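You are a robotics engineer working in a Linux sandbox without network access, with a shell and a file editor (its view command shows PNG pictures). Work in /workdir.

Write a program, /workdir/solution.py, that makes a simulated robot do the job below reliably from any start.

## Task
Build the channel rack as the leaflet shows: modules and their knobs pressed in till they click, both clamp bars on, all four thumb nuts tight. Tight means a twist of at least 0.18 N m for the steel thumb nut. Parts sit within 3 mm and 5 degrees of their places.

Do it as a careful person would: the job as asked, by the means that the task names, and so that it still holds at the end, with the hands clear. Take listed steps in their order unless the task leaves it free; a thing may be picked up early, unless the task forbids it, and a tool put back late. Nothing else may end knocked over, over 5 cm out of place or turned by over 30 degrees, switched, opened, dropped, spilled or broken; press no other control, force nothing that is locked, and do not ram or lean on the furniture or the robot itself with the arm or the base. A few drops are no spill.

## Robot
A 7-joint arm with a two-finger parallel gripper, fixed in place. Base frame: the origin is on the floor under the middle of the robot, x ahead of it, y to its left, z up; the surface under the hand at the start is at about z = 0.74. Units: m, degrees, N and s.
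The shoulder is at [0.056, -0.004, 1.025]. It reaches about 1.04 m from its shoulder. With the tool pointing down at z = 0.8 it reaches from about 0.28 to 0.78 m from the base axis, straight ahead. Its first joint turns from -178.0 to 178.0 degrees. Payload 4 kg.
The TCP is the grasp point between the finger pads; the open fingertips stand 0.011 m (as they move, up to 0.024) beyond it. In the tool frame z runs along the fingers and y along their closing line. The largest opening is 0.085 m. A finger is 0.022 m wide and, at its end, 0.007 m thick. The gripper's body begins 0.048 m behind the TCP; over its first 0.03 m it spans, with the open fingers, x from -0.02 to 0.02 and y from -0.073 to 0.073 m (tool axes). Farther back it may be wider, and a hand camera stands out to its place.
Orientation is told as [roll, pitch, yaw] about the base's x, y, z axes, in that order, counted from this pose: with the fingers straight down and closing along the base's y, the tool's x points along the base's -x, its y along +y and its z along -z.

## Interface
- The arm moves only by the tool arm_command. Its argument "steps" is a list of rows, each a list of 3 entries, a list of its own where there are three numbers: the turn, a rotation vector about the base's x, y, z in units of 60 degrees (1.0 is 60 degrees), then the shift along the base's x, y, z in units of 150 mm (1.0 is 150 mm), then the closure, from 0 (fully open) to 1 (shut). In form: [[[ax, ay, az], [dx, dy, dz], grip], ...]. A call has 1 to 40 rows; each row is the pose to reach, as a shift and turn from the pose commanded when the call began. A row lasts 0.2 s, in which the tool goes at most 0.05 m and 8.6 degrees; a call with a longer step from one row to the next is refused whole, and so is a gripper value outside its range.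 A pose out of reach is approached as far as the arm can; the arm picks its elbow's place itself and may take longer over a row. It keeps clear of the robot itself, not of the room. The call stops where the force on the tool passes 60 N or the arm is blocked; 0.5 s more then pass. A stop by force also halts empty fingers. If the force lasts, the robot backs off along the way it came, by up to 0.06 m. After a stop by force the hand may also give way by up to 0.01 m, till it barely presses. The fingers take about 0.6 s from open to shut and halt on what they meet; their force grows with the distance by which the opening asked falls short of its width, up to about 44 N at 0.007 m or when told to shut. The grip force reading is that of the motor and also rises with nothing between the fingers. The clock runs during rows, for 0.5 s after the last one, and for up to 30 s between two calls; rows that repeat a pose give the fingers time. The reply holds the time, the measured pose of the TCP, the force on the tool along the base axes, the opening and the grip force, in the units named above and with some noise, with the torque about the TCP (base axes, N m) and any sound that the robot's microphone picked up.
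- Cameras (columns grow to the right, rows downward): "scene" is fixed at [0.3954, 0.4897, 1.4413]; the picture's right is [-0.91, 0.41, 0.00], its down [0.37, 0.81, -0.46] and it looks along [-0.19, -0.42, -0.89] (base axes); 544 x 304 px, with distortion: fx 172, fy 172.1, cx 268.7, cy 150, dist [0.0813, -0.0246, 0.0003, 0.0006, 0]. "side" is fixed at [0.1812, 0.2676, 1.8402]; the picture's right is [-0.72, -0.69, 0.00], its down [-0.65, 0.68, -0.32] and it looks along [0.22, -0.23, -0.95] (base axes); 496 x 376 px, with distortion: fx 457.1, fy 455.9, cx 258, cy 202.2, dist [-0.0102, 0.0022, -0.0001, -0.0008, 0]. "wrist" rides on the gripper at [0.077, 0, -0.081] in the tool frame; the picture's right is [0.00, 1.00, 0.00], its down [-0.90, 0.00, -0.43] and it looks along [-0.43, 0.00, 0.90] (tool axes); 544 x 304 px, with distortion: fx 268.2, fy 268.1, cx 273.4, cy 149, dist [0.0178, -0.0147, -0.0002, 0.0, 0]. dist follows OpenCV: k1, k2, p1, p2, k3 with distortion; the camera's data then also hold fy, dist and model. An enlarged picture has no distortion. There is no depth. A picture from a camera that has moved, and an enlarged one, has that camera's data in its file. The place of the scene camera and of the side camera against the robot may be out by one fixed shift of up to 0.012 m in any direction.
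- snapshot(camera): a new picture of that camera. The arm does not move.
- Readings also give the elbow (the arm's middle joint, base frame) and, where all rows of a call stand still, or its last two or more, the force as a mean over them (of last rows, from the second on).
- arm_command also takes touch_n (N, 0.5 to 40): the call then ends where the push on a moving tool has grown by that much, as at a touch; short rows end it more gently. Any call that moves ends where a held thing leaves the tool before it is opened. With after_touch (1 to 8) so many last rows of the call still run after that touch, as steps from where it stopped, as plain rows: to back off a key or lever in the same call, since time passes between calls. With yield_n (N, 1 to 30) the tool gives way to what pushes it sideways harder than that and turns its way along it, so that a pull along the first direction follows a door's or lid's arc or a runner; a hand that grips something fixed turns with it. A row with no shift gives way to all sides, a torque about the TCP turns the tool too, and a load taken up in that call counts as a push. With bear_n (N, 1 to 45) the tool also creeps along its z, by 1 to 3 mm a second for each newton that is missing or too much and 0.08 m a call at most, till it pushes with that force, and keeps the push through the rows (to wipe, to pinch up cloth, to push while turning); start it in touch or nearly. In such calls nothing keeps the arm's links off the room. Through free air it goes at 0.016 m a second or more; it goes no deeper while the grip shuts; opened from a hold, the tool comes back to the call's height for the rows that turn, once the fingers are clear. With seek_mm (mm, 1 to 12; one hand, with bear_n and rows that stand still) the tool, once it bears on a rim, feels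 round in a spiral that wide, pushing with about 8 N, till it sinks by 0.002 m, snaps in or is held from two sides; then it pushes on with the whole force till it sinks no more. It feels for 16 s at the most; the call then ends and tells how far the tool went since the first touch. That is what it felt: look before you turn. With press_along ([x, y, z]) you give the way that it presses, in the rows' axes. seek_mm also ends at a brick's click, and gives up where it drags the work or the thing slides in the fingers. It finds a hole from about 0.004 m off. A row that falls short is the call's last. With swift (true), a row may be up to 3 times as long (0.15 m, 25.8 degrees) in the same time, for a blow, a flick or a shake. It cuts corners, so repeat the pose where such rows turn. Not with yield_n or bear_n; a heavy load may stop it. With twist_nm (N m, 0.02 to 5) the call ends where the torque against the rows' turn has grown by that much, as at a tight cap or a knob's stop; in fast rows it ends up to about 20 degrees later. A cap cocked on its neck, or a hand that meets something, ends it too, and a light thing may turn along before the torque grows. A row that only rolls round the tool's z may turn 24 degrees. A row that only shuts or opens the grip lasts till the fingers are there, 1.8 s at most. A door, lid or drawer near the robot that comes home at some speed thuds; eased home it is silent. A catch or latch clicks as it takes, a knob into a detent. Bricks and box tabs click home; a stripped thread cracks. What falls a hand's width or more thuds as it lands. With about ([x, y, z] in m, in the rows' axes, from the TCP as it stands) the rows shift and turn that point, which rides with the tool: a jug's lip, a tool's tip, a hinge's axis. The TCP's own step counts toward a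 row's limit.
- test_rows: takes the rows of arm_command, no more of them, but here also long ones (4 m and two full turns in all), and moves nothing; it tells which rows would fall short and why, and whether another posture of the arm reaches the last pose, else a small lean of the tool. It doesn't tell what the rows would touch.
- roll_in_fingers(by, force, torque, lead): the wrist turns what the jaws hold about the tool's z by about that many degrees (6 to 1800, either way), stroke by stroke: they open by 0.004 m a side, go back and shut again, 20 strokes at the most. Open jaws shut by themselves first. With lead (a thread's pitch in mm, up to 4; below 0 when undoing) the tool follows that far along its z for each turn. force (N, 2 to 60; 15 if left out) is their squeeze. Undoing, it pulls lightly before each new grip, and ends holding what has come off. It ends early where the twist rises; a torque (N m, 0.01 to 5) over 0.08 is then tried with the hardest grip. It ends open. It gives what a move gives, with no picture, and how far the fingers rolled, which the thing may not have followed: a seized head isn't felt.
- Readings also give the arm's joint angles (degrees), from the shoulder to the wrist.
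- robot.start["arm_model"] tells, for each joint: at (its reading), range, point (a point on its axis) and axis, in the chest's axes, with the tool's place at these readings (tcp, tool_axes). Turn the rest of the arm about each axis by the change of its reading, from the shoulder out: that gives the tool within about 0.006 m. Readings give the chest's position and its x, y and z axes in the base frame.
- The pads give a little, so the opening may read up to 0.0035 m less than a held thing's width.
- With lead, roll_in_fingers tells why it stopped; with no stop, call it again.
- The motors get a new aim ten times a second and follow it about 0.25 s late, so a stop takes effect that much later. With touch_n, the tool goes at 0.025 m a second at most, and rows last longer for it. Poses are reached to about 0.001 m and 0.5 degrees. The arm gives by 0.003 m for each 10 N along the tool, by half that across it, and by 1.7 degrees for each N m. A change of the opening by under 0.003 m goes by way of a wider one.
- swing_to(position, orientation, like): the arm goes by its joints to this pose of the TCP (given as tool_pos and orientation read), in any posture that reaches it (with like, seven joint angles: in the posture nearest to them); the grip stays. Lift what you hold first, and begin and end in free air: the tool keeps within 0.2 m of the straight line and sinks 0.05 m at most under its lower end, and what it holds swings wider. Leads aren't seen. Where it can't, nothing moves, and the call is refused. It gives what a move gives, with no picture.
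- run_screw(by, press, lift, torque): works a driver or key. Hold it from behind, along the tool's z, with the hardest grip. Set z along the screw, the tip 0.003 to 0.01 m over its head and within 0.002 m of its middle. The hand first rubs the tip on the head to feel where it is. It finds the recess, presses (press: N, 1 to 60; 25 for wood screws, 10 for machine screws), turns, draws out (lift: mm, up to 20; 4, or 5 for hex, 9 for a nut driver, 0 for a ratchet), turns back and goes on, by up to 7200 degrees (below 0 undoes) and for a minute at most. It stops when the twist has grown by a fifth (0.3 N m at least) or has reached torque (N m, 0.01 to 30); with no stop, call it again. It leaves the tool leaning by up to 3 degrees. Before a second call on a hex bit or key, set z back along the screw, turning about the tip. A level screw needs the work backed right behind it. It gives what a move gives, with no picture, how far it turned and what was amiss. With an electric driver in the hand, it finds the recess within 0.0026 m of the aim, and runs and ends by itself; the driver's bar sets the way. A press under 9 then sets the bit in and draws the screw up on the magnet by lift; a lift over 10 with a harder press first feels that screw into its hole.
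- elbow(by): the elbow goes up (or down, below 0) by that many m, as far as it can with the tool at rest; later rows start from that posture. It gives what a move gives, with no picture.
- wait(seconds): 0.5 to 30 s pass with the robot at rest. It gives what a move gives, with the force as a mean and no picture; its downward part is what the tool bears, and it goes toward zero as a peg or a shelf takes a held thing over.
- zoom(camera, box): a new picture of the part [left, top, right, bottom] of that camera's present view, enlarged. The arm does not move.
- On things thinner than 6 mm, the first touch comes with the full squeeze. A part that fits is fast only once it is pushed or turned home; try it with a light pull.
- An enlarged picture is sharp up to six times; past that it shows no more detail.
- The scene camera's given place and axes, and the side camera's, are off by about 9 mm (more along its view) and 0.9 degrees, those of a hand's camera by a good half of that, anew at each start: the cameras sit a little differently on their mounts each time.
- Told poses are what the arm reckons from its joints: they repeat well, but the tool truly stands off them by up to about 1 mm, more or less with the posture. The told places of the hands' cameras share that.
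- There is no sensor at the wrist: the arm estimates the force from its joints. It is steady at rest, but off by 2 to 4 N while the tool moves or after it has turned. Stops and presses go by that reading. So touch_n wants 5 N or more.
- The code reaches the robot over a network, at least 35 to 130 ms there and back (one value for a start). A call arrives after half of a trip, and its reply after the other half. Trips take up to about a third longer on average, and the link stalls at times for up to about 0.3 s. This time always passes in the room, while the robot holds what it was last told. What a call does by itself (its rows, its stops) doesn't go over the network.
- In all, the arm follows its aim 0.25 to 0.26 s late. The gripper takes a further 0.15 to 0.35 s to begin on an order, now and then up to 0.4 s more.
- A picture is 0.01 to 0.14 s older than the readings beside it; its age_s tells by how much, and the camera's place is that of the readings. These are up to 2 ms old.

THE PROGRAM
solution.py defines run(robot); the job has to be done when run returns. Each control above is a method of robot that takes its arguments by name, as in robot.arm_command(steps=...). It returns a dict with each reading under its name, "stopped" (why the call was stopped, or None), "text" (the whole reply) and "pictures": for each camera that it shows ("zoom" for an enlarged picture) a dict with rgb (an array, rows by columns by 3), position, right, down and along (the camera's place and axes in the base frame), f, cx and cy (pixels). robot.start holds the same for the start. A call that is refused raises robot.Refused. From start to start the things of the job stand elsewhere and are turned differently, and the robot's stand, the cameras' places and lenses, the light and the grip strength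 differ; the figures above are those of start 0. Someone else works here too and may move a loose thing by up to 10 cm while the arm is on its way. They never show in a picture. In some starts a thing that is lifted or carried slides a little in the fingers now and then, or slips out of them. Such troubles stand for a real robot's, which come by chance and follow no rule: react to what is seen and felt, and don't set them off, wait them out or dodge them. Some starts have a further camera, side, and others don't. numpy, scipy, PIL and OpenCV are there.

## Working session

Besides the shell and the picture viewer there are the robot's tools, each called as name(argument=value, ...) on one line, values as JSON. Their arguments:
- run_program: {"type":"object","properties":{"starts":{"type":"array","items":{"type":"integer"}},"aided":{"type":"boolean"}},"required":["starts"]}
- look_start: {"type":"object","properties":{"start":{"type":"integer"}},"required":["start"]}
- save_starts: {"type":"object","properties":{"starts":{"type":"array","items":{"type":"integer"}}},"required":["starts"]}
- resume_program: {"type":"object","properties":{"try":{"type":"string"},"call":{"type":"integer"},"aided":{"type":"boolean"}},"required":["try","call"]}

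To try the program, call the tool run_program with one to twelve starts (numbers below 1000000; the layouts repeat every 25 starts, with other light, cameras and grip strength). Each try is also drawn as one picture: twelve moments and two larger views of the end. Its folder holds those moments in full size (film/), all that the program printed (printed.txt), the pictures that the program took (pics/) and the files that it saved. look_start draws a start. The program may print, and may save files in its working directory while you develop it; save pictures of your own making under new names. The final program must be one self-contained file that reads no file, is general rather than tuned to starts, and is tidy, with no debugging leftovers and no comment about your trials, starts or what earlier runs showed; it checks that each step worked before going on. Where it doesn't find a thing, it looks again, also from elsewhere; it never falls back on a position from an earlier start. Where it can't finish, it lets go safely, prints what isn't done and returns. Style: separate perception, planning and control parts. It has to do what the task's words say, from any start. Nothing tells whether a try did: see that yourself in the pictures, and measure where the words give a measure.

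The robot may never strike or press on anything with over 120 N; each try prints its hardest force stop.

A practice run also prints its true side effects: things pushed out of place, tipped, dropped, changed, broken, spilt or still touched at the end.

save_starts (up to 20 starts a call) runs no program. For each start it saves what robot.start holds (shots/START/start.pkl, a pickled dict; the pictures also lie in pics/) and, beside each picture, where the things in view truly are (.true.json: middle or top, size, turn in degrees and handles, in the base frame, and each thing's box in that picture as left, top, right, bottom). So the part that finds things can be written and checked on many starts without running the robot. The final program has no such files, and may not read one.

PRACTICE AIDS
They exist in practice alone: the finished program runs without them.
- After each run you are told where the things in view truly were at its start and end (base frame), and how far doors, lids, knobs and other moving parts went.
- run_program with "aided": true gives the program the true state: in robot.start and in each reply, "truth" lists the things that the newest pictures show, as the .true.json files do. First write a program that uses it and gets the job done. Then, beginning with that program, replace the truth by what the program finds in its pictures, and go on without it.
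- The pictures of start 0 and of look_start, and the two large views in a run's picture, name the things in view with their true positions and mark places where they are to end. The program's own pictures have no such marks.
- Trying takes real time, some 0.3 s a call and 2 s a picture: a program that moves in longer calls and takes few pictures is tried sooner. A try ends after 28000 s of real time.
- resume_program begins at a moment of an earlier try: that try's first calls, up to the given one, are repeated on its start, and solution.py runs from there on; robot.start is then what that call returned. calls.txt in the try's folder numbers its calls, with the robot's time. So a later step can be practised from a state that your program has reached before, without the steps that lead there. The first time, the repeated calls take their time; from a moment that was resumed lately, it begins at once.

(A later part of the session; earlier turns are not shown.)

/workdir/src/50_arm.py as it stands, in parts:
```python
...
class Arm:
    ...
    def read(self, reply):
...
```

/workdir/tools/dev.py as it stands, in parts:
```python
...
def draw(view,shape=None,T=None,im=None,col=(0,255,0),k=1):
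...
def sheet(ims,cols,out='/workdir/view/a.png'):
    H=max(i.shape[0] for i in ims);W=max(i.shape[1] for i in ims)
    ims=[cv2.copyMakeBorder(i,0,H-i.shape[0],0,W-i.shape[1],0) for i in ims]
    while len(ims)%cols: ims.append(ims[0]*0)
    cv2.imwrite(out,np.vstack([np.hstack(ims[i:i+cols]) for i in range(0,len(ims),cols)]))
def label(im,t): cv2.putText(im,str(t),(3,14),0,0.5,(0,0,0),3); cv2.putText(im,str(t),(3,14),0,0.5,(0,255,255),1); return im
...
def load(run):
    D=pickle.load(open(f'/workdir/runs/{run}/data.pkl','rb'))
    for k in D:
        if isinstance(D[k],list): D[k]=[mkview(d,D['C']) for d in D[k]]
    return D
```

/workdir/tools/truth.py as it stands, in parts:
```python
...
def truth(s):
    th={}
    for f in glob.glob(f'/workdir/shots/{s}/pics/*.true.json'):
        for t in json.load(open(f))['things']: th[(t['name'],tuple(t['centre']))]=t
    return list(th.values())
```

```bash
cd /workdir && ls -la . src tools && wc -l src/*.py exp1.py && cat src/00_head.py src/10_parts.py
```

```text
.:
total 72
drwxr-xr-x  9 agent agent  4096 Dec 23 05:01 .
drwxr-xr-x 22 root  root   4096 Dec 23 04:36 ..
-rw-r--r--  1 agent agent  2542 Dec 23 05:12 exp1.py
drwxr-xr-x  2 agent agent  4096 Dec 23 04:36 pics
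drwxr-xr-x 24 agent agent  4096 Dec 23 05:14 runs
drwxr-xr-x 42 agent agent  4096 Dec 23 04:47 shots
-rw-r--r--  1 agent agent 32262 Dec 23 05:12 solution.py
drwxr-xr-x  2 agent agent  4096 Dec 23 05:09 src
drwxr-xr-x  3 agent agent  4096 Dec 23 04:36 start0
drwxr-xr-x  2 agent agent  4096 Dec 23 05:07 tools
drwxr-xr-x  2 agent agent  4096 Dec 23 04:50 view

src:
total 48
drwxr-xr-x 2 agent agent  4096 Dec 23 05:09 .
drwxr-xr-x 9 agent agent  4096 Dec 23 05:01 ..
-rw-r--r-- 1 agent agent  2668 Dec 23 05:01 00_head.py
-rw-r--r-- 1 agent agent  6678 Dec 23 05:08 10_parts.py
-rw-r--r-- 1 agent agent 11231 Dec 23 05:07 20_vision.py
-rw-r--r-- 1 agent agent  4262 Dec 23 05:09 30_kin.py
-rw-r--r-- 1 agent agent  4881 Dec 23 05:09 50_arm.py

tools:
total 44
drwxr-xr-x 2 agent agent 4096 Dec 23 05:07 .
drwxr-xr-x 9 agent agent 4096 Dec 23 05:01 ..
-rw-r--r-- 1 agent agent 2716 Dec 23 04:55 ba.py
-rw-r--r-- 1 agent agent 1776 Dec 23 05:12 dev.py
-rw-r--r-- 1 agent agent  670 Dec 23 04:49 grid.py
-rw-r--r-- 1 agent agent 3684 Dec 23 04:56 lib0.py
-rw-r--r-- 1 agent agent  468 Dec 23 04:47 mont.py
-rw-r--r-- 1 agent agent 1264 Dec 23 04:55 ortho.py
-rw-r--r-- 1 agent agent  591 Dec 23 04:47 ov.py
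-rw-r--r-- 1 agent agent 1411 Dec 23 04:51 st.py
-rw-r--r-- 1 agent agent  237 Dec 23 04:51 truth.py
  101 src/00_head.py
  158 src/10_parts.py
  209 src/20_vision.py
   85 src/30_kin.py
  103 src/50_arm.py
   40 exp1.py
  696 total
"""Builds the channel rack: seven modules, six knobs, two clamp bars and four thumb nuts.

The file has four parts: geometry and part drawings, perception, planning, and control.
Lengths are in metres and angles in degrees unless a name says otherwise. A pose is a 4x4 matrix.
"""
import itertools
from dataclasses import dataclass, field

import cv2
import numpy as np
from scipy.optimize import least_squares, linear_sum_assignment
from scipy.spatial.transform import Rotation

# ======================================================================================
# Geometry
# ======================================================================================

MM = 0.001
UP = np.array([0.0, 0.0, 1.0])


def pose(rotation=np.eye(3), position=(0.0, 0.0, 0.0)):
    out = np.eye(4)
    out[:3, :3] = rotation
    out[:3, 3] = position
    return out


def shift(x=0.0, y=0.0, z=0.0):
    return pose(position=(x, y, z))


def turn(axis, degrees):
    """Pose that turns about the named axis."""
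    c, s = np.cos(np.radians(degrees)), np.sin(np.radians(degrees))
    i = ("xyz".index(axis) + 1) % 3
    j = (i + 1) % 3
    out = np.eye(4)
    out[i, i], out[i, j], out[j, i], out[j, j] = c, -s, s, c
    return out


def upright(position, yaw=0.0):
    return shift(*position) @ turn("z", yaw)


def inverse(frame):
    return pose(frame[:3, :3].T, -frame[:3, :3].T @ frame[:3, 3])


def apply(frame, points):
    return np.asarray(points, float) @ frame[:3, :3].T + frame[:3, 3]


def from_twist(twist):
    """Pose from a shift and a rotation vector in radians."""
    return pose(cv2.Rodrigues(np.array(twist[3:], float))[0], twist[:3])


def to_twist(frame):
    return np.r_[frame[:3, 3], Rotation.from_matrix(frame[:3, :3]).as_rotvec()]


def unit(vectors):
    return vectors / np.maximum(np.linalg.norm(vectors, axis=-1, keepdims=True), 1e-12)


def wrap(degrees):
    return (degrees + 180.0) % 360.0 - 180.0


def bearing(vector):
    return float(np.degrees(np.arctan2(vector[1], vector[0])))


def yaw_of(frame):
    return bearing(frame[:3, 0])


def tilt_of(frame):
    return float(np.degrees(np.arccos(np.clip(frame[2, 2], -1.0, 1.0))))


def apart(a, b):
    """Horizontal distance between two poses."""
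    return float(np.linalg.norm(a[:2, 3] - b[:2, 3]))


def angle_between(a, b):
    return float(np.degrees(np.linalg.norm(to_twist(inverse(a) @ b)[3:])))


def raised(frame, height):
    return shift(z=height) @ frame


def hand_pose(position, heading, lean=0.0):
    """Tool pose with the camera toward `heading` and the fingers swung that way by `lean`."""
    return upright(position, heading) @ turn("y", -lean) @ turn("x", 180.0)


# ======================================================================================
# Drawings of the parts and of the hand
# ======================================================================================
# Rack frame: middle of its top face, x along the row as read from the front, y to the back.
# A module's frame is the middle of its face plate, y toward the label. Knobs, bars and nuts have
# theirs in the middle of the top face.

LEAFLET_ORDER = ("white", "red", "yellow", "blue", "orange", "purple", "green")
KNOB_COLOURS = LEAFLET_ORDER[1:]

RACK = np.array([354.0, 144.0, 64.0]) * MM
SLOT = np.array([38.0, 102.0]) * MM
SLOT_PITCH = 42 * MM
STUD_AT = np.array([162.0, 60.0]) * MM
STUD_RADIUS, STUD_HEIGHT = 3 * MM, 26 * MM
COLLAR_RADIUS, COLLAR_HEIGHT = 8 * MM, 3 * MM

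PLATE = np.array([41.0, 128.0, 3.0]) * MM
MODULE_BODY = np.array([37.0, 100.0]) * MM
MODULE_HEIGHT = 53 * MM
HANDLE = np.array([12.0, 24.0, 22.0]) * MM
HANDLE_Y = -34 * MM
SHAFT_Y, SHAFT_RADIUS, SHAFT_HEIGHT = 18 * MM, 3 * MM, 13 * MM

KNOB_RADIUS, KNOB_FACE_RADIUS, KNOB_CAP_RADIUS, KNOB_HEIGHT = 10 * MM, 8.5 * MM, 5 * MM, 18 * MM
BAR = np.array([348.0, 16.0, 10.0]) * MM
BAR_HOLE_RADIUS = 4.2 * MM
BAR_REST_HEIGHT = 26 * MM
NUT_RADIUS, NUT_HOLE_RADIUS, NUT_HEIGHT = 13 * MM, 3.4 * MM, 12 * MM

FULL_OPENING = 85.3 * MM
FINGER_HALF_WIDTH = 11 * MM
CAMERA_MOUNT = shift(0.077, 0.0, -0.0812) @ turn("y", -25.5) @ turn("z", 90.0)


def slot_x(index):
    return (index - 3) * SLOT_PITCH


def fingertip(opening):
    """How far the fingertips stand beyond the grasp point; the linkage swings them out as they shut."""
    return float(np.sqrt(0.0575 ** 2 - (0.037 - (FULL_OPENING - opening) / 2) ** 2)) - 0.033


def finger_blocks(opening):
    """Boxes (low corner, high corner) in the tool frame that enclose both fingers."""
    tip, half = fingertip(opening), opening / 2
    one = [((-0.011, half, tip - 0.018), (0.011, half + 0.0072, tip)),
           ((-0.011, half, tip - 0.038), (0.011, half + 0.0135, tip - 0.018)),
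           ((-0.0145, half + 0.002, tip - 0.050), (0.0145, half + 0.022, tip - 0.038)),
           ((-0.020, 0.006 + half / 2, -0.075), (0.020, half + 0.040 - half / 5, tip - 0.047))]
    other = [((low[0], -high[1], low[2]), (high[0], -low[1], high[2])) for low, high in one]
    return np.array(one + other)


def corners(low, high):
    return np.array(list(itertools.product(*zip(low, high))))


# An outline is an array with a point and the edge's direction there in each row.


def line(a, b, step=2 * MM):
    a, b = np.array(a, float), np.array(b, float)
    count = max(2, int(np.linalg.norm(b - a) / step))
    where = (np.arange(count)[:, None] + 0.5) / count
    return np.c_[a + where * (b - a), np.tile(unit(b - a), (count, 1))]


def rectangle(width, depth, x=0.0, y=0.0, z=0.0, step=2 * MM, trim=1.5 * MM):
    w, d = width / 2, depth / 2
    return np.vstack([line((x - w + trim, y + s * d, z), (x + w - trim, y + s * d, z), step) for s in (-1, 1)]
                     + [line((x + s * w, y - d + trim, z), (x + s * w, y + d - trim, z), step) for s in (-1, 1)])


def circle(radius, x=0.0, y=0.0, z=0.0, count=40):
    angle = np.linspace(0, 2 * np.pi, count, endpoint=False)
    c, s, o = np.cos(angle), np.sin(angle), np.zeros(count)
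    return np.c_[x + radius * c, y + radius * s, z + o, -s, c, o]


def facing(outline, eye, centre=(0.0, 0.0)):
    """The rows of a closed level outline whose outer side is turned to the eye."""
    normal = np.c_[outline[:, 4], -outline[:, 3]]
    normal *= np.sign(np.sum(normal * (outline[:, :2] - centre), axis=1))[:, None]
    return np.sum(normal * (eye[:2] - outline[:, :2]), axis=1) > 0


def flanks(radius, x, y, low, high, eye, step=1 * MM):
    """The two sides of an upright cylinder as the eye sees them."""
    toward = eye[:2] - (x, y)
    if np.linalg.norm(toward) < 0.2 * abs(eye[2] - high):
        return np.zeros((0, 6))
    side = radius * unit(np.array([-toward[1], toward[0]]))
    return np.vstack([line((x + s * side[0], y + s * side[1], low), (x + s * side[0], y + s * side[1], high), step)
                      for s in (-1, 1)])


def hidden(points, eye, low, high):
    """Which points a box hides from the eye."""
    ray = eye - points
    ray = np.where(np.abs(ray) < 1e-9, 1e-9, ray)
    a, b = (np.array(low) - points) / ray, (np.array(high) - points) / ray
    enter, leave = np.minimum(a, b).max(axis=1), np.maximum(a, b).min(axis=1)
    return (enter < leave) & (leave > 1e-3) & (enter < 1.0)


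def plate_outline(eye):
    return rectangle(*PLATE[:2])


def module_outline(eye):
    top, bottom = rectangle(*PLATE[:2]), rectangle(*PLATE[:2], z=-PLATE[2])
    edges = np.vstack([top, bottom[facing(bottom, eye)]])
    low, high = np.array([-7 * MM, HANDLE_Y - 13 * MM, 0.0]), np.array([7 * MM, HANDLE_Y + 13 * MM, HANDLE[2] + MM])
    return edges[~hidden(edges[:, :3], eye, low, high)]


def handle_outline(eye):
    return rectangle(*(HANDLE[:2] - 0.6 * MM), y=HANDLE_Y, z=HANDLE[2] - 0.3 * MM, step=1 * MM)


def knob_outline(eye):
    rim = circle(KNOB_RADIUS, z=-1.5 * MM)
    return np.vstack([circle(KNOB_CAP_RADIUS), circle(KNOB_FACE_RADIUS, count=24), rim[~facing(rim, eye)],
                      flanks(KNOB_RADIUS, 0.0, 0.0, -KNOB_HEIGHT, -2 * MM, eye, 2 * MM)])


def nut_outline(eye):
    return np.vstack([circle(NUT_HOLE_RADIUS, count=32), circle(NUT_RADIUS, count=48),
                      flanks(NUT_RADIUS, 0.0, 0.0, -NUT_HEIGHT, 0.0, eye, 2 * MM)])


def bar_outline(eye):
    ends = [line((s * BAR[0] / 2, -6.5 * MM, 0), (s * BAR[0] / 2, 6.5 * MM, 0), 1 * MM) for s in (-1, 1)]
    holes = [circle(BAR_HOLE_RADIUS, x=s * STUD_AT[0], count=28) for s in (-1, 1)]
    return np.vstack([rectangle(*BAR[:2], step=4 * MM)] + ends + holes)


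def rack_outline(filled=(), bars=()):
    """Outline of the rack with modules in the given slots and bars on the given sides (-1 is the front)."""
    case = [rectangle(*RACK[:2], step=3 * MM)]
    case += [rectangle(*SLOT, x=slot_x(i), step=3 * MM) for i in range(7) if i not in filled]
    case += [circle(COLLAR_RADIUS, sx * STUD_AT[0], sy * STUD_AT[1], COLLAR_HEIGHT, 24)
             for sx in (-1, 1) for sy in (-1, 1) if sy not in bars]
    case += [rectangle(*PLATE[:2], x=slot_x(i), z=PLATE[2], step=6 * MM) for i in filled]
    edges = np.vstack(case)
    covers = [((-BAR[0] / 2, s * STUD_AT[1] - BAR[1] / 2, 0.0), (BAR[0] / 2, s * STUD_AT[1] + BAR[1] / 2, 14 * MM))
              for s in bars]

    def outline(eye):
        seen = np.ones(len(edges), bool)
        for low, high in covers:
            seen &= ~hidden(edges[:, :3], eye, low, high)
        return edges[seen]
    return outline
```

```bash
cd /workdir && cat src/20_vision.py src/30_kin.py
```

```text
# ======================================================================================
# Perception
# ======================================================================================


class View:
    """One undistorted picture of the hand camera, with the hand's pose when it was taken."""

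    def __init__(self, picture, opening, correction=None):
        axes = np.c_[picture["right"], picture["down"], picture["along"]]
        self.told = pose(Rotation.from_matrix(axes).as_matrix(), picture["position"])
        self.tool = self.told @ inverse(CAMERA_MOUNT)
        self.rgb = np.ascontiguousarray(picture["rgb"], np.float32)
        self.f, self.centre = float(picture["f"]), np.array([picture["cx"], picture["cy"]], float)
        self.opening = opening
        self.calibrate(correction)

    def calibrate(self, correction):
        """Applies the camera's true seat on its mount and masks the fingers."""
        self.camera = self.told if correction is None else self.told @ correction
        self.eye = self.camera[:3, 3]
        self.clear = np.ones(self.rgb.shape[:2], np.uint8)
        margin = 9 * MM if correction is None else 1.2 * MM
        for low, high in finger_blocks(self.opening):
            self.cover(self.tool, low - margin, high + margin)

    def cover(self, frame, low, high):
        """Masks what a box hides."""
        pixels, depth = self.project(apply(frame, corners(low, high)))
        if depth.min() > 0.005:
            cv2.fillConvexPoly(self.clear, cv2.convexHull(np.clip(pixels, -2e4, 2e4).astype(np.int32)), 0)

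    def project(self, points):
        local = (np.asarray(points) - self.eye) @ self.camera[:3, :3]
        depth = local[..., 2]
        return self.centre + self.f * local[..., :2] / np.maximum(depth, 1e-3)[..., None], depth

    def sample(self, pixels, image=None):
        """Colours at the given pixels (rows by columns by 2) and whether they are in clear view."""
        grid = np.clip(pixels, -1e4, 1e4).astype(np.float32)
        colours = cv2.remap(self.rgb if image is None else image, grid, None, cv2.INTER_LINEAR,
                            borderMode=cv2.BORDER_REPLICATE)
        return colours, cv2.remap(self.clear, grid, None, cv2.INTER_NEAREST) > 0

    def colours(self, frame, points):
        """Colours of those points of a frame that are in clear view."""
        colours, clear = self.sample(self.project(apply(frame, points))[0][None])
        return colours[clear]

    def pixel_size(self, point):
        return float(max(self.project(point)[1], 0.02)) / self.f

    def rectify(self, frame, half_x, half_y, cell):
        """The picture laid onto the frame's xy plane; rows run along y and the middle is its origin."""
        xs = np.arange(-round(half_x / cell), round(half_x / cell) + 1) * cell
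        ys = np.arange(-round(half_y / cell), round(half_y / cell) + 1) * cell
        plane = frame[:3, 3] + xs[None, :, None] * frame[:3, 0] + ys[:, None, None] * frame[:3, 1]
        blur = 0.45 * cell / self.pixel_size(frame[:3, 3])
        image = cv2.GaussianBlur(self.rgb, (0, 0), blur) if blur > 0.5 else self.rgb
        pixels, depth = self.project(plane)
        colours, clear = self.sample(pixels, image)
        return colours, clear & (depth > 0.02)


def edge_field(image, clear):
    """Per cell, the edge's direction as a doubled-angle vector whose length saturates at 1."""
    smooth = cv2.GaussianBlur(image, (0, 0), 0.7)
    gx, gy = cv2.Sobel(smooth, cv2.CV_32F, 1, 0) / 8, cv2.Sobel(smooth, cv2.CV_32F, 0, 1) / 8
    xx, yy, xy = (gx * gx).sum(axis=2), (gy * gy).sum(axis=2), (gx * gy).sum(axis=2)
    inner = cv2.erode(clear.astype(np.uint8), np.ones((3, 3), np.uint8)) > 0
    grain = np.median((xx + yy)[inner]) if inner.any() else 0.0
    weight = inner / (xx + yy + np.clip(12.0 * grain, 16.0, 150.0))
    return np.dstack([(xx - yy) * weight, 2 * xy * weight]).astype(np.float32)


def match_scores(edges, outline, eye, cell):
    """How well the outline, shifted to each cell, lies on edges of its own direction (-1 to 1)."""
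    def flatten(points):
        return eye[:2] + (points[:, :2] - eye[:2]) * (eye[2] / (eye[2] - points[:, 2]))[:, None]

    spots = flatten(outline[:, :3])
    along = flatten(outline[:, :3] + 1e-4 * outline[:, 3:]) - spots
    doubled = 2 * np.arctan2(along[:, 1], along[:, 0]) + np.pi
    reach = np.ceil(np.abs(spots).max(axis=0) / cell).astype(int) + 1
    kernel = np.zeros((2 * reach[1] + 2, 2 * reach[0] + 2, 2), np.float32)
    place = spots / cell + reach
    base = np.floor(place).astype(int)
    for offset in itertools.product((0, 1), repeat=2):
        share = np.prod(1 - np.abs(place - base - offset), axis=1) / len(spots)
        np.add.at(kernel, (base[:, 1] + offset[1], base[:, 0] + offset[0]),
                  share[:, None] * np.c_[np.cos(doubled), np.sin(doubled)])
    return sum(cv2.filter2D(edges[..., k], -1, kernel[..., k], anchor=tuple(int(r) for r in reach),
                            borderType=cv2.BORDER_CONSTANT) for k in (0, 1))


def search(view, shape, guess, radius, yaws=(0.0,), cell=None, count=1, spacing=20 * MM):
    """The best places of a shape in the guess's plane, as (score, pose), best first."""
    eye = apply(inverse(guess), view.eye)
    radius = np.broadcast_to(radius, 2)
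    outlines = []
    for yaw in yaws:
        spin = turn("z", yaw)
        outline = shape(apply(inverse(spin), eye))
        outlines.append(np.c_[apply(spin, outline[:, :3]), apply(spin, outline[:, 3:])])
    half = np.abs(np.vstack(outlines)[:, :2]).max(axis=0) + 6 * MM + radius
    cell = cell or max(0.9 * view.pixel_size(guess[:3, 3]), half.max() / 220, 0.3 * MM)
    edges = edge_field(*view.rectify(guess, half[0], half[1], cell))
    best, best_yaw = np.full(edges.shape[:2], -1.0, np.float32), np.zeros(edges.shape[:2], np.float32)
    for yaw, outline in zip(yaws, outlines):
        scores = match_scores(edges, outline, eye, cell)
        best_yaw[scores > best] = yaw
        best = np.maximum(best, scores)
    ys, xs = (np.indices(best.shape) - np.array(best.shape)[:, None, None] // 2) * cell
    best[(np.abs(xs) > radius[0] + cell / 2) | (np.abs(ys) > radius[1] + cell / 2)] = -1.0
    found = []
    for _ in range(count):
        at = np.unravel_index(np.argmax(best), best.shape)
        found.append((float(best[at]), guess @ upright((xs[at], ys[at], 0.0), float(best_yaw[at]))))
        best[np.hypot(xs - xs[at], ys - ys[at]) < spacing] = -1.0
    return found


@dataclass
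class Fit:
    """A fitted pose, the share of the visible outline that lies on edges, and the pictures' information."""
    pose: np.ndarray
    support: float
    seen: float
    information: np.ndarray


def edge_offsets(view, outline, frame, reach):
    """For each visible outline point: the offset to the nearest edge, its weight and its Jacobian."""
    points = apply(frame, outline[:, :3])
    pixels, depth = view.project(points)
    along = view.project(points + 1e-4 * outline[:, 3:] @ frame[:3, :3].T)[0] - pixels
    along = unit(along)
    normal = np.c_[-along[:, 1], along[:, 0]]
    size = np.maximum(depth, 0.02) / view.f
    span = max(3, int(np.ceil(reach / np.median(size)))) + 3
    steps = np.arange(-span, span + 1.0)
    grid = pixels[:, None] + steps[None, :, None] * normal[:, None]
    strips = [view.sample(grid + side * along[:, None]) for side in (-1.5, 0.0, 1.5)]
    visible = strips[1][1][:, span - 3:span + 4].all(axis=1) & (depth > 0.02)
    slope = cv2.filter2D(sum(strip for strip, _ in strips) / 3, -1, np.array([[-1, -2.5, 0, 2.5, 1]], np.float32) / 9,
                         borderType=cv2.BORDER_REPLICATE)
    strength = np.linalg.norm(slope, axis=2) * strips[1][1]
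    left, middle, right = strength[:, :-2], strength[:, 1:-1], strength[:, 2:]
    peak = (middle >= left) & (middle > right) & (middle > 3.0)
    where = steps[1:-1] + 0.5 * (left - right) / np.minimum(left - 2 * middle + right, -1e-6)
    width = np.maximum(reach / size, 1.2)[:, None]
    merit = peak * np.sqrt(middle) * np.exp(-0.5 * np.minimum((where / width) ** 2, 50.0)) * (np.abs(where) < 2 * width)
    rows, chosen = np.arange(len(points)), merit.argmax(axis=1)
    contrast = middle[rows, chosen]
    weight = (merit[rows, chosen] > 0) * contrast / (contrast + 8.0)

    slant = np.sum(normal * (pixels - view.centre), axis=1) / view.f
    push = (np.c_[normal, -slant] @ view.camera[:3, :3].T @ frame[:3, :3]) / size[:, None]
    jacobian = np.c_[push, np.cross(outline[:, :3], push)]
    offset = np.where(weight > 0, where[rows, chosen], 0.0)
    return offset[visible], weight[visible], jacobian[visible], size[visible]


def fit_pose(views, shape, start, spread, prior=None, reaches=(1.5 * MM, 0.8 * MM, 0.5 * MM, 0.35 * MM)):
    """Refines a pose on the edges in the pictures.

    `spread` tells how far it may differ from `prior`: x, y, z in mm and three turns in degrees.
    """
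    prior = start if prior is None else prior
    stiffness = np.diag(1 / np.r_[np.array(spread[:3]) * MM, np.radians(spread[3:])] ** 2)
    frame, support, seen, information = start, 0.0, 0.0, np.zeros((6, 6))
    for reach in reaches:
        outlines = [shape(apply(inverse(frame), view.eye)) for view in views]
        parts = [edge_offsets(view, outline, frame, reach) for view, outline in zip(views, outlines)]
        offset, weight, jacobian, size = (np.concatenate(column) for column in zip(*parts))
        if len(offset) < 8:
            return Fit(frame, 0.0, 0.0, np.zeros((6, 6)))
        scale = np.maximum(0.5 * reach / size, 0.5)
        noise = np.maximum(0.4 * MM / size, 1.0)
        drift, step = to_twist(inverse(prior) @ frame), np.zeros(6)
        for _ in range(5):
            trust = weight / (1 + ((offset - jacobian @ step) / scale) ** 2) / noise ** 2
            information = jacobian.T @ (jacobian * trust[:, None])
            step = np.linalg.solve(information + stiffness, jacobian.T @ (trust * offset) - stiffness @ drift)
        frame = frame @ from_twist(step)
        support = float(np.mean((weight > 0) & (np.abs(offset - jacobian @ step) < noise)))
        seen = len(offset) / max(len(outline) for outline in outlines)
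    return Fit(frame, support, seen, information)


def calibrate_hand_camera(views, fits):
    """The camera's seat on its mount and the rack's pose, from fits of the rack in several views."""
    slack = np.diag(np.r_[[0.4 * MM] * 3, [0.0015] * 3] ** 2)
    seen = [inverse(view.camera) @ fit.pose for view, fit in zip(views, fits)]
    whiteners = [np.linalg.cholesky(np.linalg.inv(4 * np.linalg.inv(fit.information) + slack)).T for fit in fits]
    first = upright(fits[0].pose[:3, 3], yaw_of(fits[0].pose))

    def unpack(x):
        return from_twist(x[:6] * 1e-3), first @ from_twist(np.r_[x[6:9], 0.0, 0.0, x[9]] * 1e-3)

    def misfit(x):
        correction, rack = unpack(x)
        return np.concatenate([whiten @ to_twist(inverse(view.told @ correction @ local) @ rack)
                               for view, local, whiten in zip(views, seen, whiteners)] + [x[:3] / 6.0, x[3:6] / 12.0])

    solution = least_squares(misfit, np.zeros(10), loss="soft_l1", f_scale=2.0)
    return *unpack(solution.x), float(np.sqrt(np.mean(solution.fun ** 2)))


class Kinematics:
    """The arm's joint model, used to choose postures and to test reach."""

    LIMIT_MARGIN = np.array([8.0, 6.0, 8.0, 1.0, 8.0, 4.0, 8.0])

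    def __init__(self, start):
        model = start["arm_model"]
        chest = pose(np.array(start["chest axes"]).T, start["chest position"])
        self.rest = np.array(model["at"], float)
        self.range = np.array(model["range"], float)
        self.points = apply(chest, model["point"])
        self.axes = unit(np.array(model["axis"]) @ chest[:3, :3].T)
        self.tool = chest @ pose(np.array(model["tool_axes"]).T, model["tcp"])
        self.column = self.points[0, :2]
        self.shoulder = np.r_[self.column, self.points[1, 2]]
        self.upper = np.linalg.norm(self.points[3] - self.points[1])
        self.fore = np.linalg.norm(self.points[5] - self.points[3])
        self.hand = np.linalg.norm(self.tool[:3, 3] - self.points[5])

    def forward(self, joints):
        """Tool pose and Jacobian at the given joint angles."""
        frame, points, axes = np.eye(4), [], []
        for point, axis, angle in zip(self.points, self.axes, np.radians(joints - self.rest)):
            points.append(frame[:3, :3] @ point + frame[:3, 3])
            axes.append(frame[:3, :3] @ axis)
            rotation = cv2.Rodrigues(axis * angle)[0]
            frame = frame @ pose(rotation, point - rotation @ point)
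        tool = frame @ self.tool
        return tool, np.c_[np.cross(axes, tool[:3, 3] - np.array(points)), axes].T

    def azimuth(self, position):
        return bearing(np.asarray(position)[:2] - self.column)

    def stretch(self, tool):
        """Distance from the shoulder to the wrist."""
        return float(np.linalg.norm(tool[:3, 3] - self.hand * tool[:3, 2] - self.shoulder))

    def spans(self, tool):
        return 0.25 < self.stretch(tool) < self.upper + self.fore - 0.008

    def posture(self, tool):
        """Joint angles for a tool pose with the elbow as high as it can be, or None."""
        if not self.spans(tool):
            return None
        wrist = tool[:3, 3] - self.hand * tool[:3, 2] - self.shoulder
        span, base = np.linalg.norm(wrist), bearing(wrist)
        bend = np.arccos((span ** 2 - self.upper ** 2 - self.fore ** 2) / (2 * self.upper * self.fore))
        lift = np.arccos(wrist[2] / span) - np.arctan2(self.fore * np.sin(bend), self.upper + self.fore * np.cos(bend))
        local = (turn("y", -np.degrees(lift + bend)) @ turn("z", -base) @ tool)[:3, :3]
        spin = np.degrees(np.arctan2(local[2, 1], -local[2, 0]))
        seed = np.array([base, np.degrees(lift), 0.0, np.degrees(bend), -bearing(local[:, 2]),
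                         np.degrees(np.arccos(np.clip(local[2, 2], -1, 1))), wrap(180.0 - spin)])
        for swivel in (0.0, 20.0, -20.0, 40.0, -40.0):
            joints = self._solve(tool, seed, swivel)
            if joints is None:
                return None
            inside = np.minimum(joints - self.range[:, 0], self.range[:, 1] - joints) >= self.LIMIT_MARGIN
            if not inside[:6].all() or joints[5] < 10.0:
                if swivel == 0.0:
                    return None
            elif inside[6]:
                return joints
        return None

    def _solve(self, tool, seed, swivel):
        joints, free = seed.copy(), [0, 1, 3, 4, 5, 6]
        joints[2] = swivel
        for _ in range(30):
            now, jacobian = self.forward(joints)
            error = np.r_[tool[:3, 3] - now[:3, 3], cv2.Rodrigues(tool[:3, :3] @ now[:3, :3].T)[0].ravel()]
            if np.linalg.norm(error) < 3e-4:
                return wrap(joints)
            jacobian = jacobian[:, free]
            step = np.degrees(np.linalg.solve(jacobian.T @ jacobian + 1e-6 * np.eye(6), jacobian.T @ error))
            joints[free] += step * min(1.0, 20.0 / np.abs(step).max())
        return None


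def viewing_pose(target, distance, heading, slant):
    """Tool pose from which the camera sees the target above the fingers, looking outward by `slant`."""
    tool = hand_pose((0.0, 0.0, 0.0), heading, slant + 15.0)
    ray = np.array([-np.sin(np.radians(15.0)), 0.0, np.cos(np.radians(15.0))])
    return shift(*(np.asarray(target) - apply(tool, CAMERA_MOUNT[:3, 3] + distance * ray))) @ tool
```

```bash
cd /workdir && cat src/50_arm.py exp1.py tools/dev.py tools/truth.py
```

```text
# ======================================================================================
# Control
# ======================================================================================


class Trouble(Exception):
    """A step did not come out as planned; the caller looks again and retries."""


class Arm:
    """Moves the tool to poses in the frame that the hand camera measures in."""

    STRAIGHT_DOWN = np.diag([-1.0, 1.0, -1.0])
    ROW_SECONDS, MOST_ROWS = 0.2, 40

    def __init__(self, robot):
        self.robot = robot
        self.kinematics = Kinematics(robot.start)
        self.closure = 0.0
        self.bias = np.zeros(3)
        self.read(robot.start)
        self.aim = self.told.copy()

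    def read(self, reply):
        rotation = Rotation.from_euler("xyz", reply["orientation"], degrees=True).as_matrix()
        self.told = pose(rotation @ self.STRAIGHT_DOWN, reply["tool_pos"])
        self.force = np.array(reply.get("mean force", reply["wrist_force"]), float)
        self.moment = np.array(reply["moment"], float)
        self.opening = float(reply["gripper_width"])
        self.joints = np.array(reply["joint angles"], float)
        self.stopped = reply["stopped"]
        self.text = reply["text"]

    @property
    def pose(self):
        return shift(*-self.bias) @ self.told

    def command(self, poses, closure=None, **options):
        """Runs one row for each of the told poses and keeps track of the commanded pose."""
        self.closure = self.closure if closure is None else closure
        rows = [[(Rotation.from_matrix(p[:3, :3] @ self.aim[:3, :3].T).as_rotvec(degrees=True) / 60).tolist(),
                 ((p[:3, 3] - self.aim[:3, 3]) / 0.15).tolist(), float(self.closure)] for p in poses]
        self.read(self.robot.arm_command(steps=rows, **options))
        self.aim = poses[-1].copy()
        if self.stopped or "short" in self.text or "bear_n" in options:
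            self.aim = self.told.copy()

    def move(self, target, speed=0.15, spin=30.0, hold=0, closure=None, **options):
        """Goes straight to the target. Returns whether the move ran to its end."""
        goal, start = shift(*self.bias) @ target, self.aim.copy()
        way = goal[:3, 3] - start[:3, 3]
        rotation = Rotation.from_matrix(goal[:3, :3] @ start[:3, :3].T).as_rotvec()
        seconds = max(np.linalg.norm(way) / speed, np.degrees(np.linalg.norm(rotation)) / spin)
        count = max(1, int(np.ceil(seconds / self.ROW_SECONDS)))
        poses = [pose(Rotation.from_rotvec(rotation * k / count).as_matrix() @ start[:3, :3],
                      start[:3, 3] + way * k / count) for k in range(1, count + 1)] + [goal] * hold
        for first in range(0, len(poses), self.MOST_ROWS):
            self.command(poses[first:first + self.MOST_ROWS], closure, **options)
            if self.stopped or "short" in self.text:
                return False
        return True

    def swing(self, target, joints):
        """Goes by the joints to the target, in the given posture."""
        goal = shift(*self.bias) @ target
        angles = Rotation.from_matrix(goal[:3, :3] @ self.STRAIGHT_DOWN).as_euler("xyz", degrees=True)
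        self.read(self.robot.swing_to(position=goal[:3, 3].tolist(), orientation=angles.tolist(), like=joints.tolist()))
        arrived = not self.stopped and np.linalg.norm(self.told[:3, 3] - goal[:3, 3]) < 3 * MM
        self.aim = goal if arrived else self.told.copy()
        return arrived

    def rest(self, seconds=0.5):
        self.read(self.robot.wait(seconds=seconds))


class HandCamera:
    """Takes enlarged, undistorted pictures with the camera on the hand."""

    WHOLE, ABOVE_FINGERS = (0, 0, 544, 304), (108, 0, 438, 186)

    def __init__(self, arm):
        self.arm = arm
        self.correction = None
        lens = arm.robot.start["pictures"]["wrist"]
        self.f, self.centre = lens["f"], np.array([lens["cx"], lens["cy"]])
        self.size = np.array(lens["rgb"].shape[1::-1])

    def take(self, box):
        picture = self.arm.robot.zoom(camera="wrist", box=[int(round(edge)) for edge in box])["pictures"]["zoom"]
        view = View(picture, self.arm.opening, self.correction)
        self.arm.bias = self.arm.told[:3, 3] - view.tool[:3, 3]
        return view

    def frame(self, points):
        """The closest picture that holds the given points."""
        camera = self.arm.pose @ CAMERA_MOUNT @ (np.eye(4) if self.correction is None else self.correction)
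        local = apply(inverse(camera), points)
        pixels = np.clip(self.centre + self.f * local[:, :2] / np.maximum(local[:, 2:], 0.02), 0, self.size)
        half = self.size / 2 * np.clip((np.ptp(pixels, axis=0) / self.size).max(), 1 / 6, 1.0)
        middle = np.clip((pixels.min(axis=0) + pixels.max(axis=0)) / 2, half, self.size - half)
        return self.take(np.r_[middle - half, middle + half])


import time,pickle
np.set_printoptions(precision=2,suppress=True,linewidth=200)
def pv(T): return np.r_[T[:3,3]*1e3,Rotation.from_matrix(T[:3,:3]).as_euler('xyz',degrees=True)]
def log(*a): print(*a,file=open('log.txt','a'))
def run(robot):
    t0=time.time()
    arm=Arm(robot); cam=HandCamera(arm); K=arm.kinematics; data={}
    def go(target,dist,headings,slants):
        for s in slants:
            for h in headings:
                T=viewing_pose(target,dist,h,s); q=K.posture(T)
                if q is not None:
                    arm.swing(T,q); arm.rest(); return True
        print('no view',target); return False
    def keep(tag,v):
        d=dict(v.__dict__); d['rgb']=v.rgb.astype(np.uint8); d.pop('clear'); data.setdefault(tag,[]).append(d); return v
    best=[]
    for az in (-20,-55,15):
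        P=np.r_[K.column+0.52*np.array([np.cos(np.radians(az)),np.sin(np.radians(az))]),0.80]
        go(P,.5,[az],[0,10]); v=keep('find',cam.take(cam.WHOLE))
        c=search(v,rack_outline(),upright(np.r_[P[:2],.804],az-90),(.35,.2),np.arange(-90,90,2.),cell=.0025,count=2,spacing=.1)
        log('find',az,[(round(s,2),pv(T)) for s,T in c]); best.append(c[0])
        if c[0][0]>.38: break
    R=max(best,key=lambda b:b[0])[1]; back=yaw_of(R)+90
    views=[];fits=[]
    for x,dist,h,sl in ((0,.42,0,0),(-.11,.22,0,-5),(.11,.22,0,-5),(.03,.27,90,-20),(0,.30,150,10),(0,.26,-40,20),(.0,.28,-90,-15),(0,.30,-140,-25)):
        if not go(apply(R,(x,0,0)),dist,[back+h,back+h*.8],[sl,sl/2,0,10,-10]): continue
        v=keep('cal',cam.frame(apply(R,corners((-.2,-.1,0),(.2,.1,0)))))
        sc,T=search(v,rack_outline(),R,.025,np.arange(-3,3.1,1))[0]
        f=fit_pose([v],rack_outline(),T,(20,20,10,1.5,1.5,3),reaches=(.003,.002,.0015,.0008,.0005,.00035))
        log('cal',round(sc,2),pv(f.pose),round(f.support,2),round(f.seen,2),arm.bias*1e3); views.append(v); fits.append(f)
        if len(views)==1: R=upright(f.pose[:3,3],yaw_of(f.pose))
    C,R,rms=calibrate_hand_camera(views,fits); print('C',to_twist(C)*1e3,pv(R),rms); cam.correction=C
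    data['C']=C; data['R']=R
    go(apply(R,(0,.25,0.05)),.5,[back],[30,40,20]); keep('leaf',cam.take(cam.WHOLE))
    for x,y in ((0,.15),(-.38,.15),(-.38,-.02),(-.38,-.19),(0,-.17),(.38,-.19),(.38,-.02),(.38,.17)):
        P=apply(R,(x,y,-.05))
        if go(P,.45,[back,(back+K.azimuth(P))/2,K.azimuth(P)],[0,10,-10,20,30,40]):
            for b in ((0,0,330,186),(214,0,544,186)): keep('survey',cam.take(b))
    pickle.dump(data,open('data.pkl','wb')); print('real',time.time()-t0)
import glob,pickle,sys,time,os,re
exec(compile(''.join(open(f).read() for f in sorted(glob.glob('/workdir/src/*.py'))),'solution','exec'))
np.set_printoptions(precision=2,suppress=True,linewidth=200)
def pv(T): return np.r_[T[:3,3]*1e3,Rotation.from_matrix(T[:3,:3]).as_euler('xyz',degrees=True)]
def draw(view,shape=None,T=None,im=None,col=(0,255,0),k=1):
    if im is None:
        im=view.rgb.clip(0,255).astype(np.uint8)[:,:,::-1].copy()
        cs,_=cv2.findContours(1-view.clear,cv2.RETR_LIST,cv2.CHAIN_APPROX_NONE)
        cv2.drawContours(im,cs,-1,(255,0,255),1)
        if k!=1: im=cv2.resize(im,None,fx=k,fy=k,interpolation=cv2.INTER_CUBIC)
    if shape is not None:
        o=shape(apply(inverse(T),view.eye)); px,_=view.project(apply(T,o[:,:3]))
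        for u,v in (px+.5)*k-.5:
            if 0<=u<im.shape[1]-1 and 0<=v<im.shape[0]-1: im[int(round(v)),int(round(u))]=col
    return im
def sheet(ims,cols,out='/workdir/view/a.png'):
    H=max(i.shape[0] for i in ims);W=max(i.shape[1] for i in ims)
    ims=[cv2.copyMakeBorder(i,0,H-i.shape[0],0,W-i.shape[1],0) for i in ims]
    while len(ims)%cols: ims.append(ims[0]*0)
    cv2.imwrite(out,np.vstack([np.hstack(ims[i:i+cols]) for i in range(0,len(ims),cols)]))
def label(im,t): cv2.putText(im,str(t),(3,14),0,0.5,(0,0,0),3); cv2.putText(im,str(t),(3,14),0,0.5,(0,255,255),1); return im
sys.path.insert(0,'/workdir/tools'); from truth import truth
def mkview(d,C='keep'):
    v=View.__new__(View); v.__dict__.update(d); v.rgb=d['rgb'].astype(np.float32)
    v.calibrate(inverse(v.told)@v.camera if isinstance(C,str) else C); return v
def load(run):
    D=pickle.load(open(f'/workdir/runs/{run}/data.pkl','rb'))
    for k in D:
        if isinstance(D[k],list): D[k]=[mkview(d,D['C']) for d in D[k]]
    return D
import pickle,json,glob,numpy as np
def truth(s):
    th={}
    for f in glob.glob(f'/workdir/shots/{s}/pics/*.true.json'):
        for t in json.load(open(f))['things']: th[(t['name'],tuple(t['centre']))]=t
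    return list(th.values())
```

View /workdir/start0/pics/000_side.png

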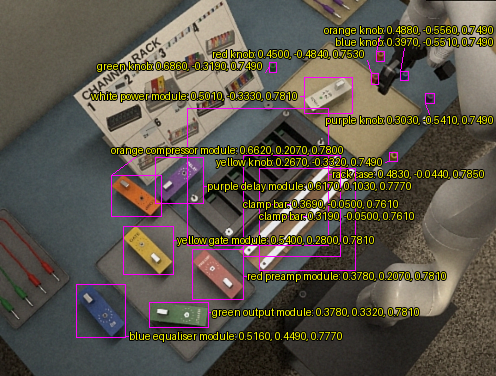

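```bash
cd /workdir && ls runs runs/011_start2 view && cat runs/011_start2/calls.txt | head -20 && python3 -c "
import sys; sys.path.insert(0,'tools')
from truth import truth
for t in truth(0): print(t)
"
```

```text
runs:
002_start1
004_start0
005_start0
006_start0
007_start0
008_start0
009_start0
010_start0
010_start1
010_start11
011_start15
011_start19
011_start2
011_start20
011_start21
011_start23
011_start3
011_start36
011_start43
011_start7
011_start8
011_start9

runs/011_start2:
calls.txt
data.pkl
film
film.png
log.txt
pics
printed.txt
solution.py

view:
a.png
b.png
c.png
scene.png
side.png
wrist.png
1 6.1 s swing_to
2 7.2 s wait
3 7.3 s zoom
4 11.0 s swing_to
5 12.1 s wait
6 12.2 s zoom
7 14.5 s swing_to
8 15.6 s wait
9 15.7 s zoom
10 18.2 s swing_to
11 19.3 s wait
12 19.4 s zoom
13 23.8 s swing_to
14 24.8 s wait
15 24.9 s zoom
16 27.9 s swing_to
17 29.0 s wait
18 29.1 s zoom
19 42.2 s swing_to
20 43.3 s wait
{'name': 'rack case', 'centre': [0.483, -0.044, 0.785], 'size': [0.354, 0.144, 0.09], 'yaw': -91.0, 'tilt': 0, 'foot_top_z': [0.74, 0.83], 'box': [175, 89, 230, 168]}
{'name': 'clamp bar', 'centre': [0.319, -0.05, 0.761], 'size': [0.348, 0.016, 0.01], 'yaw': -90.0, 'tilt': 0, 'foot_top_z': [0.756, 0.766], 'box': [223, 90, 251, 146]}
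{'name': 'clamp bar', 'centre': [0.369, -0.05, 0.761], 'size': [0.348, 0.016, 0.01], 'yaw': -90.0, 'tilt': 0, 'foot_top_z': [0.756, 0.766], 'box': [214, 94, 240, 150]}
{'name': 'white power module', 'centre': [0.501, -0.333, 0.781], 'size': [0.041, 0.128, 0.075], 'yaw': -14.0, 'tilt': 0, 'foot_top_z': [0.744, 0.819], 'box': [176, 72, 189, 94]}
{'name': 'red preamp module', 'centre': [0.378, 0.207, 0.781], 'size': [0.041, 0.128, 0.075], 'yaw': -90.0, 'tilt': 0, 'foot_top_z': [0.744, 0.819], 'box': [225, 153, 259, 174]}
{'name': 'yellow gate module', 'centre': [0.54, 0.28, 0.781], 'size': [0.041, 0.128, 0.075], 'yaw': -90.0, 'tilt': 0, 'foot_top_z': [0.744, 0.819], 'box': [187, 185, 226, 210]}
{'name': 'blue equaliser module', 'centre': [0.516, 0.449, 0.777], 'size': [0.041, 0.128, 0.075], 'yaw': 88.0, 'tilt': 0, 'foot_top_z': [0.74, 0.815], 'box': [206, 228, 249, 260]}
{'name': 'orange compressor module', 'centre': [0.662, 0.207, 0.78], 'size': [0.041, 0.128, 0.075], 'yaw': 96.0, 'tilt': 7, 'foot_top_z': [0.739, 0.82], 'box': [148, 179, 187, 209]}
{'name': 'purple delay module', 'centre': [0.617, 0.103, 0.777], 'size': [0.041, 0.128, 0.075], 'yaw': 179.0, 'tilt': 0, 'foot_top_z': [0.74, 0.815], 'box': [167, 149, 188, 181]}
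{'name': 'green output module', 'centre': [0.378, 0.332, 0.781], 'size': [0.041, 0.128, 0.075], 'yaw': 127.0, 'tilt': 0, 'foot_top_z': [0.744, 0.819], 'box': [240, 175, 267, 210]}
{'name': 'red knob', 'centre': [0.45, -0.484, 0.753], 'size': [0.02, 0.02, 0.018], 'yaw': -99.0, 'tilt': 0, 'foot_top_z': [0.744, 0.762]}
{'name': 'yellow knob', 'centre': [0.267, -0.332, 0.749], 'size': [0.02, 0.02, 0.018], 'yaw': 17.0, 'tilt': 0, 'foot_top_z': [0.74, 0.758]}
{'name': 'blue knob', 'centre': [0.397, -0.551, 0.749], 'size': [0.02, 0.02, 0.018], 'yaw': 27.0, 'tilt': 0, 'foot_top_z': [0.74, 0.758]}
{'name': 'orange knob', 'centre': [0.488, -0.556, 0.749], 'size': [0.02, 0.02, 0.018], 'yaw': 32.0, 'tilt': 0, 'foot_top_z': [0.74, 0.758]}
{'name': 'purple knob', 'centre': [0.303, -0.541, 0.749], 'size': [0.02, 0.02, 0.018], 'yaw': -107.0, 'tilt': 0, 'foot_top_z': [0.74, 0.758]}
{'name': 'green knob', 'centre': [0.686, -0.319, 0.749], 'size': [0.02, 0.02, 0.018], 'yaw': -1.0, 'tilt': 0, 'foot_top_z': [0.74, 0.758], 'box': [144, 98, 151, 104]}
```

```bash
cd /workdir && cat > /tmp/a.py <<'E'
exec(open('/workdir/tools/dev.py').read())
D=load('011_start2')
sheet([label(draw(v),i) for i,v in enumerate(D['survey'])],4)
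E
python3 /tmp/a.py
```

```text
(no output)
```

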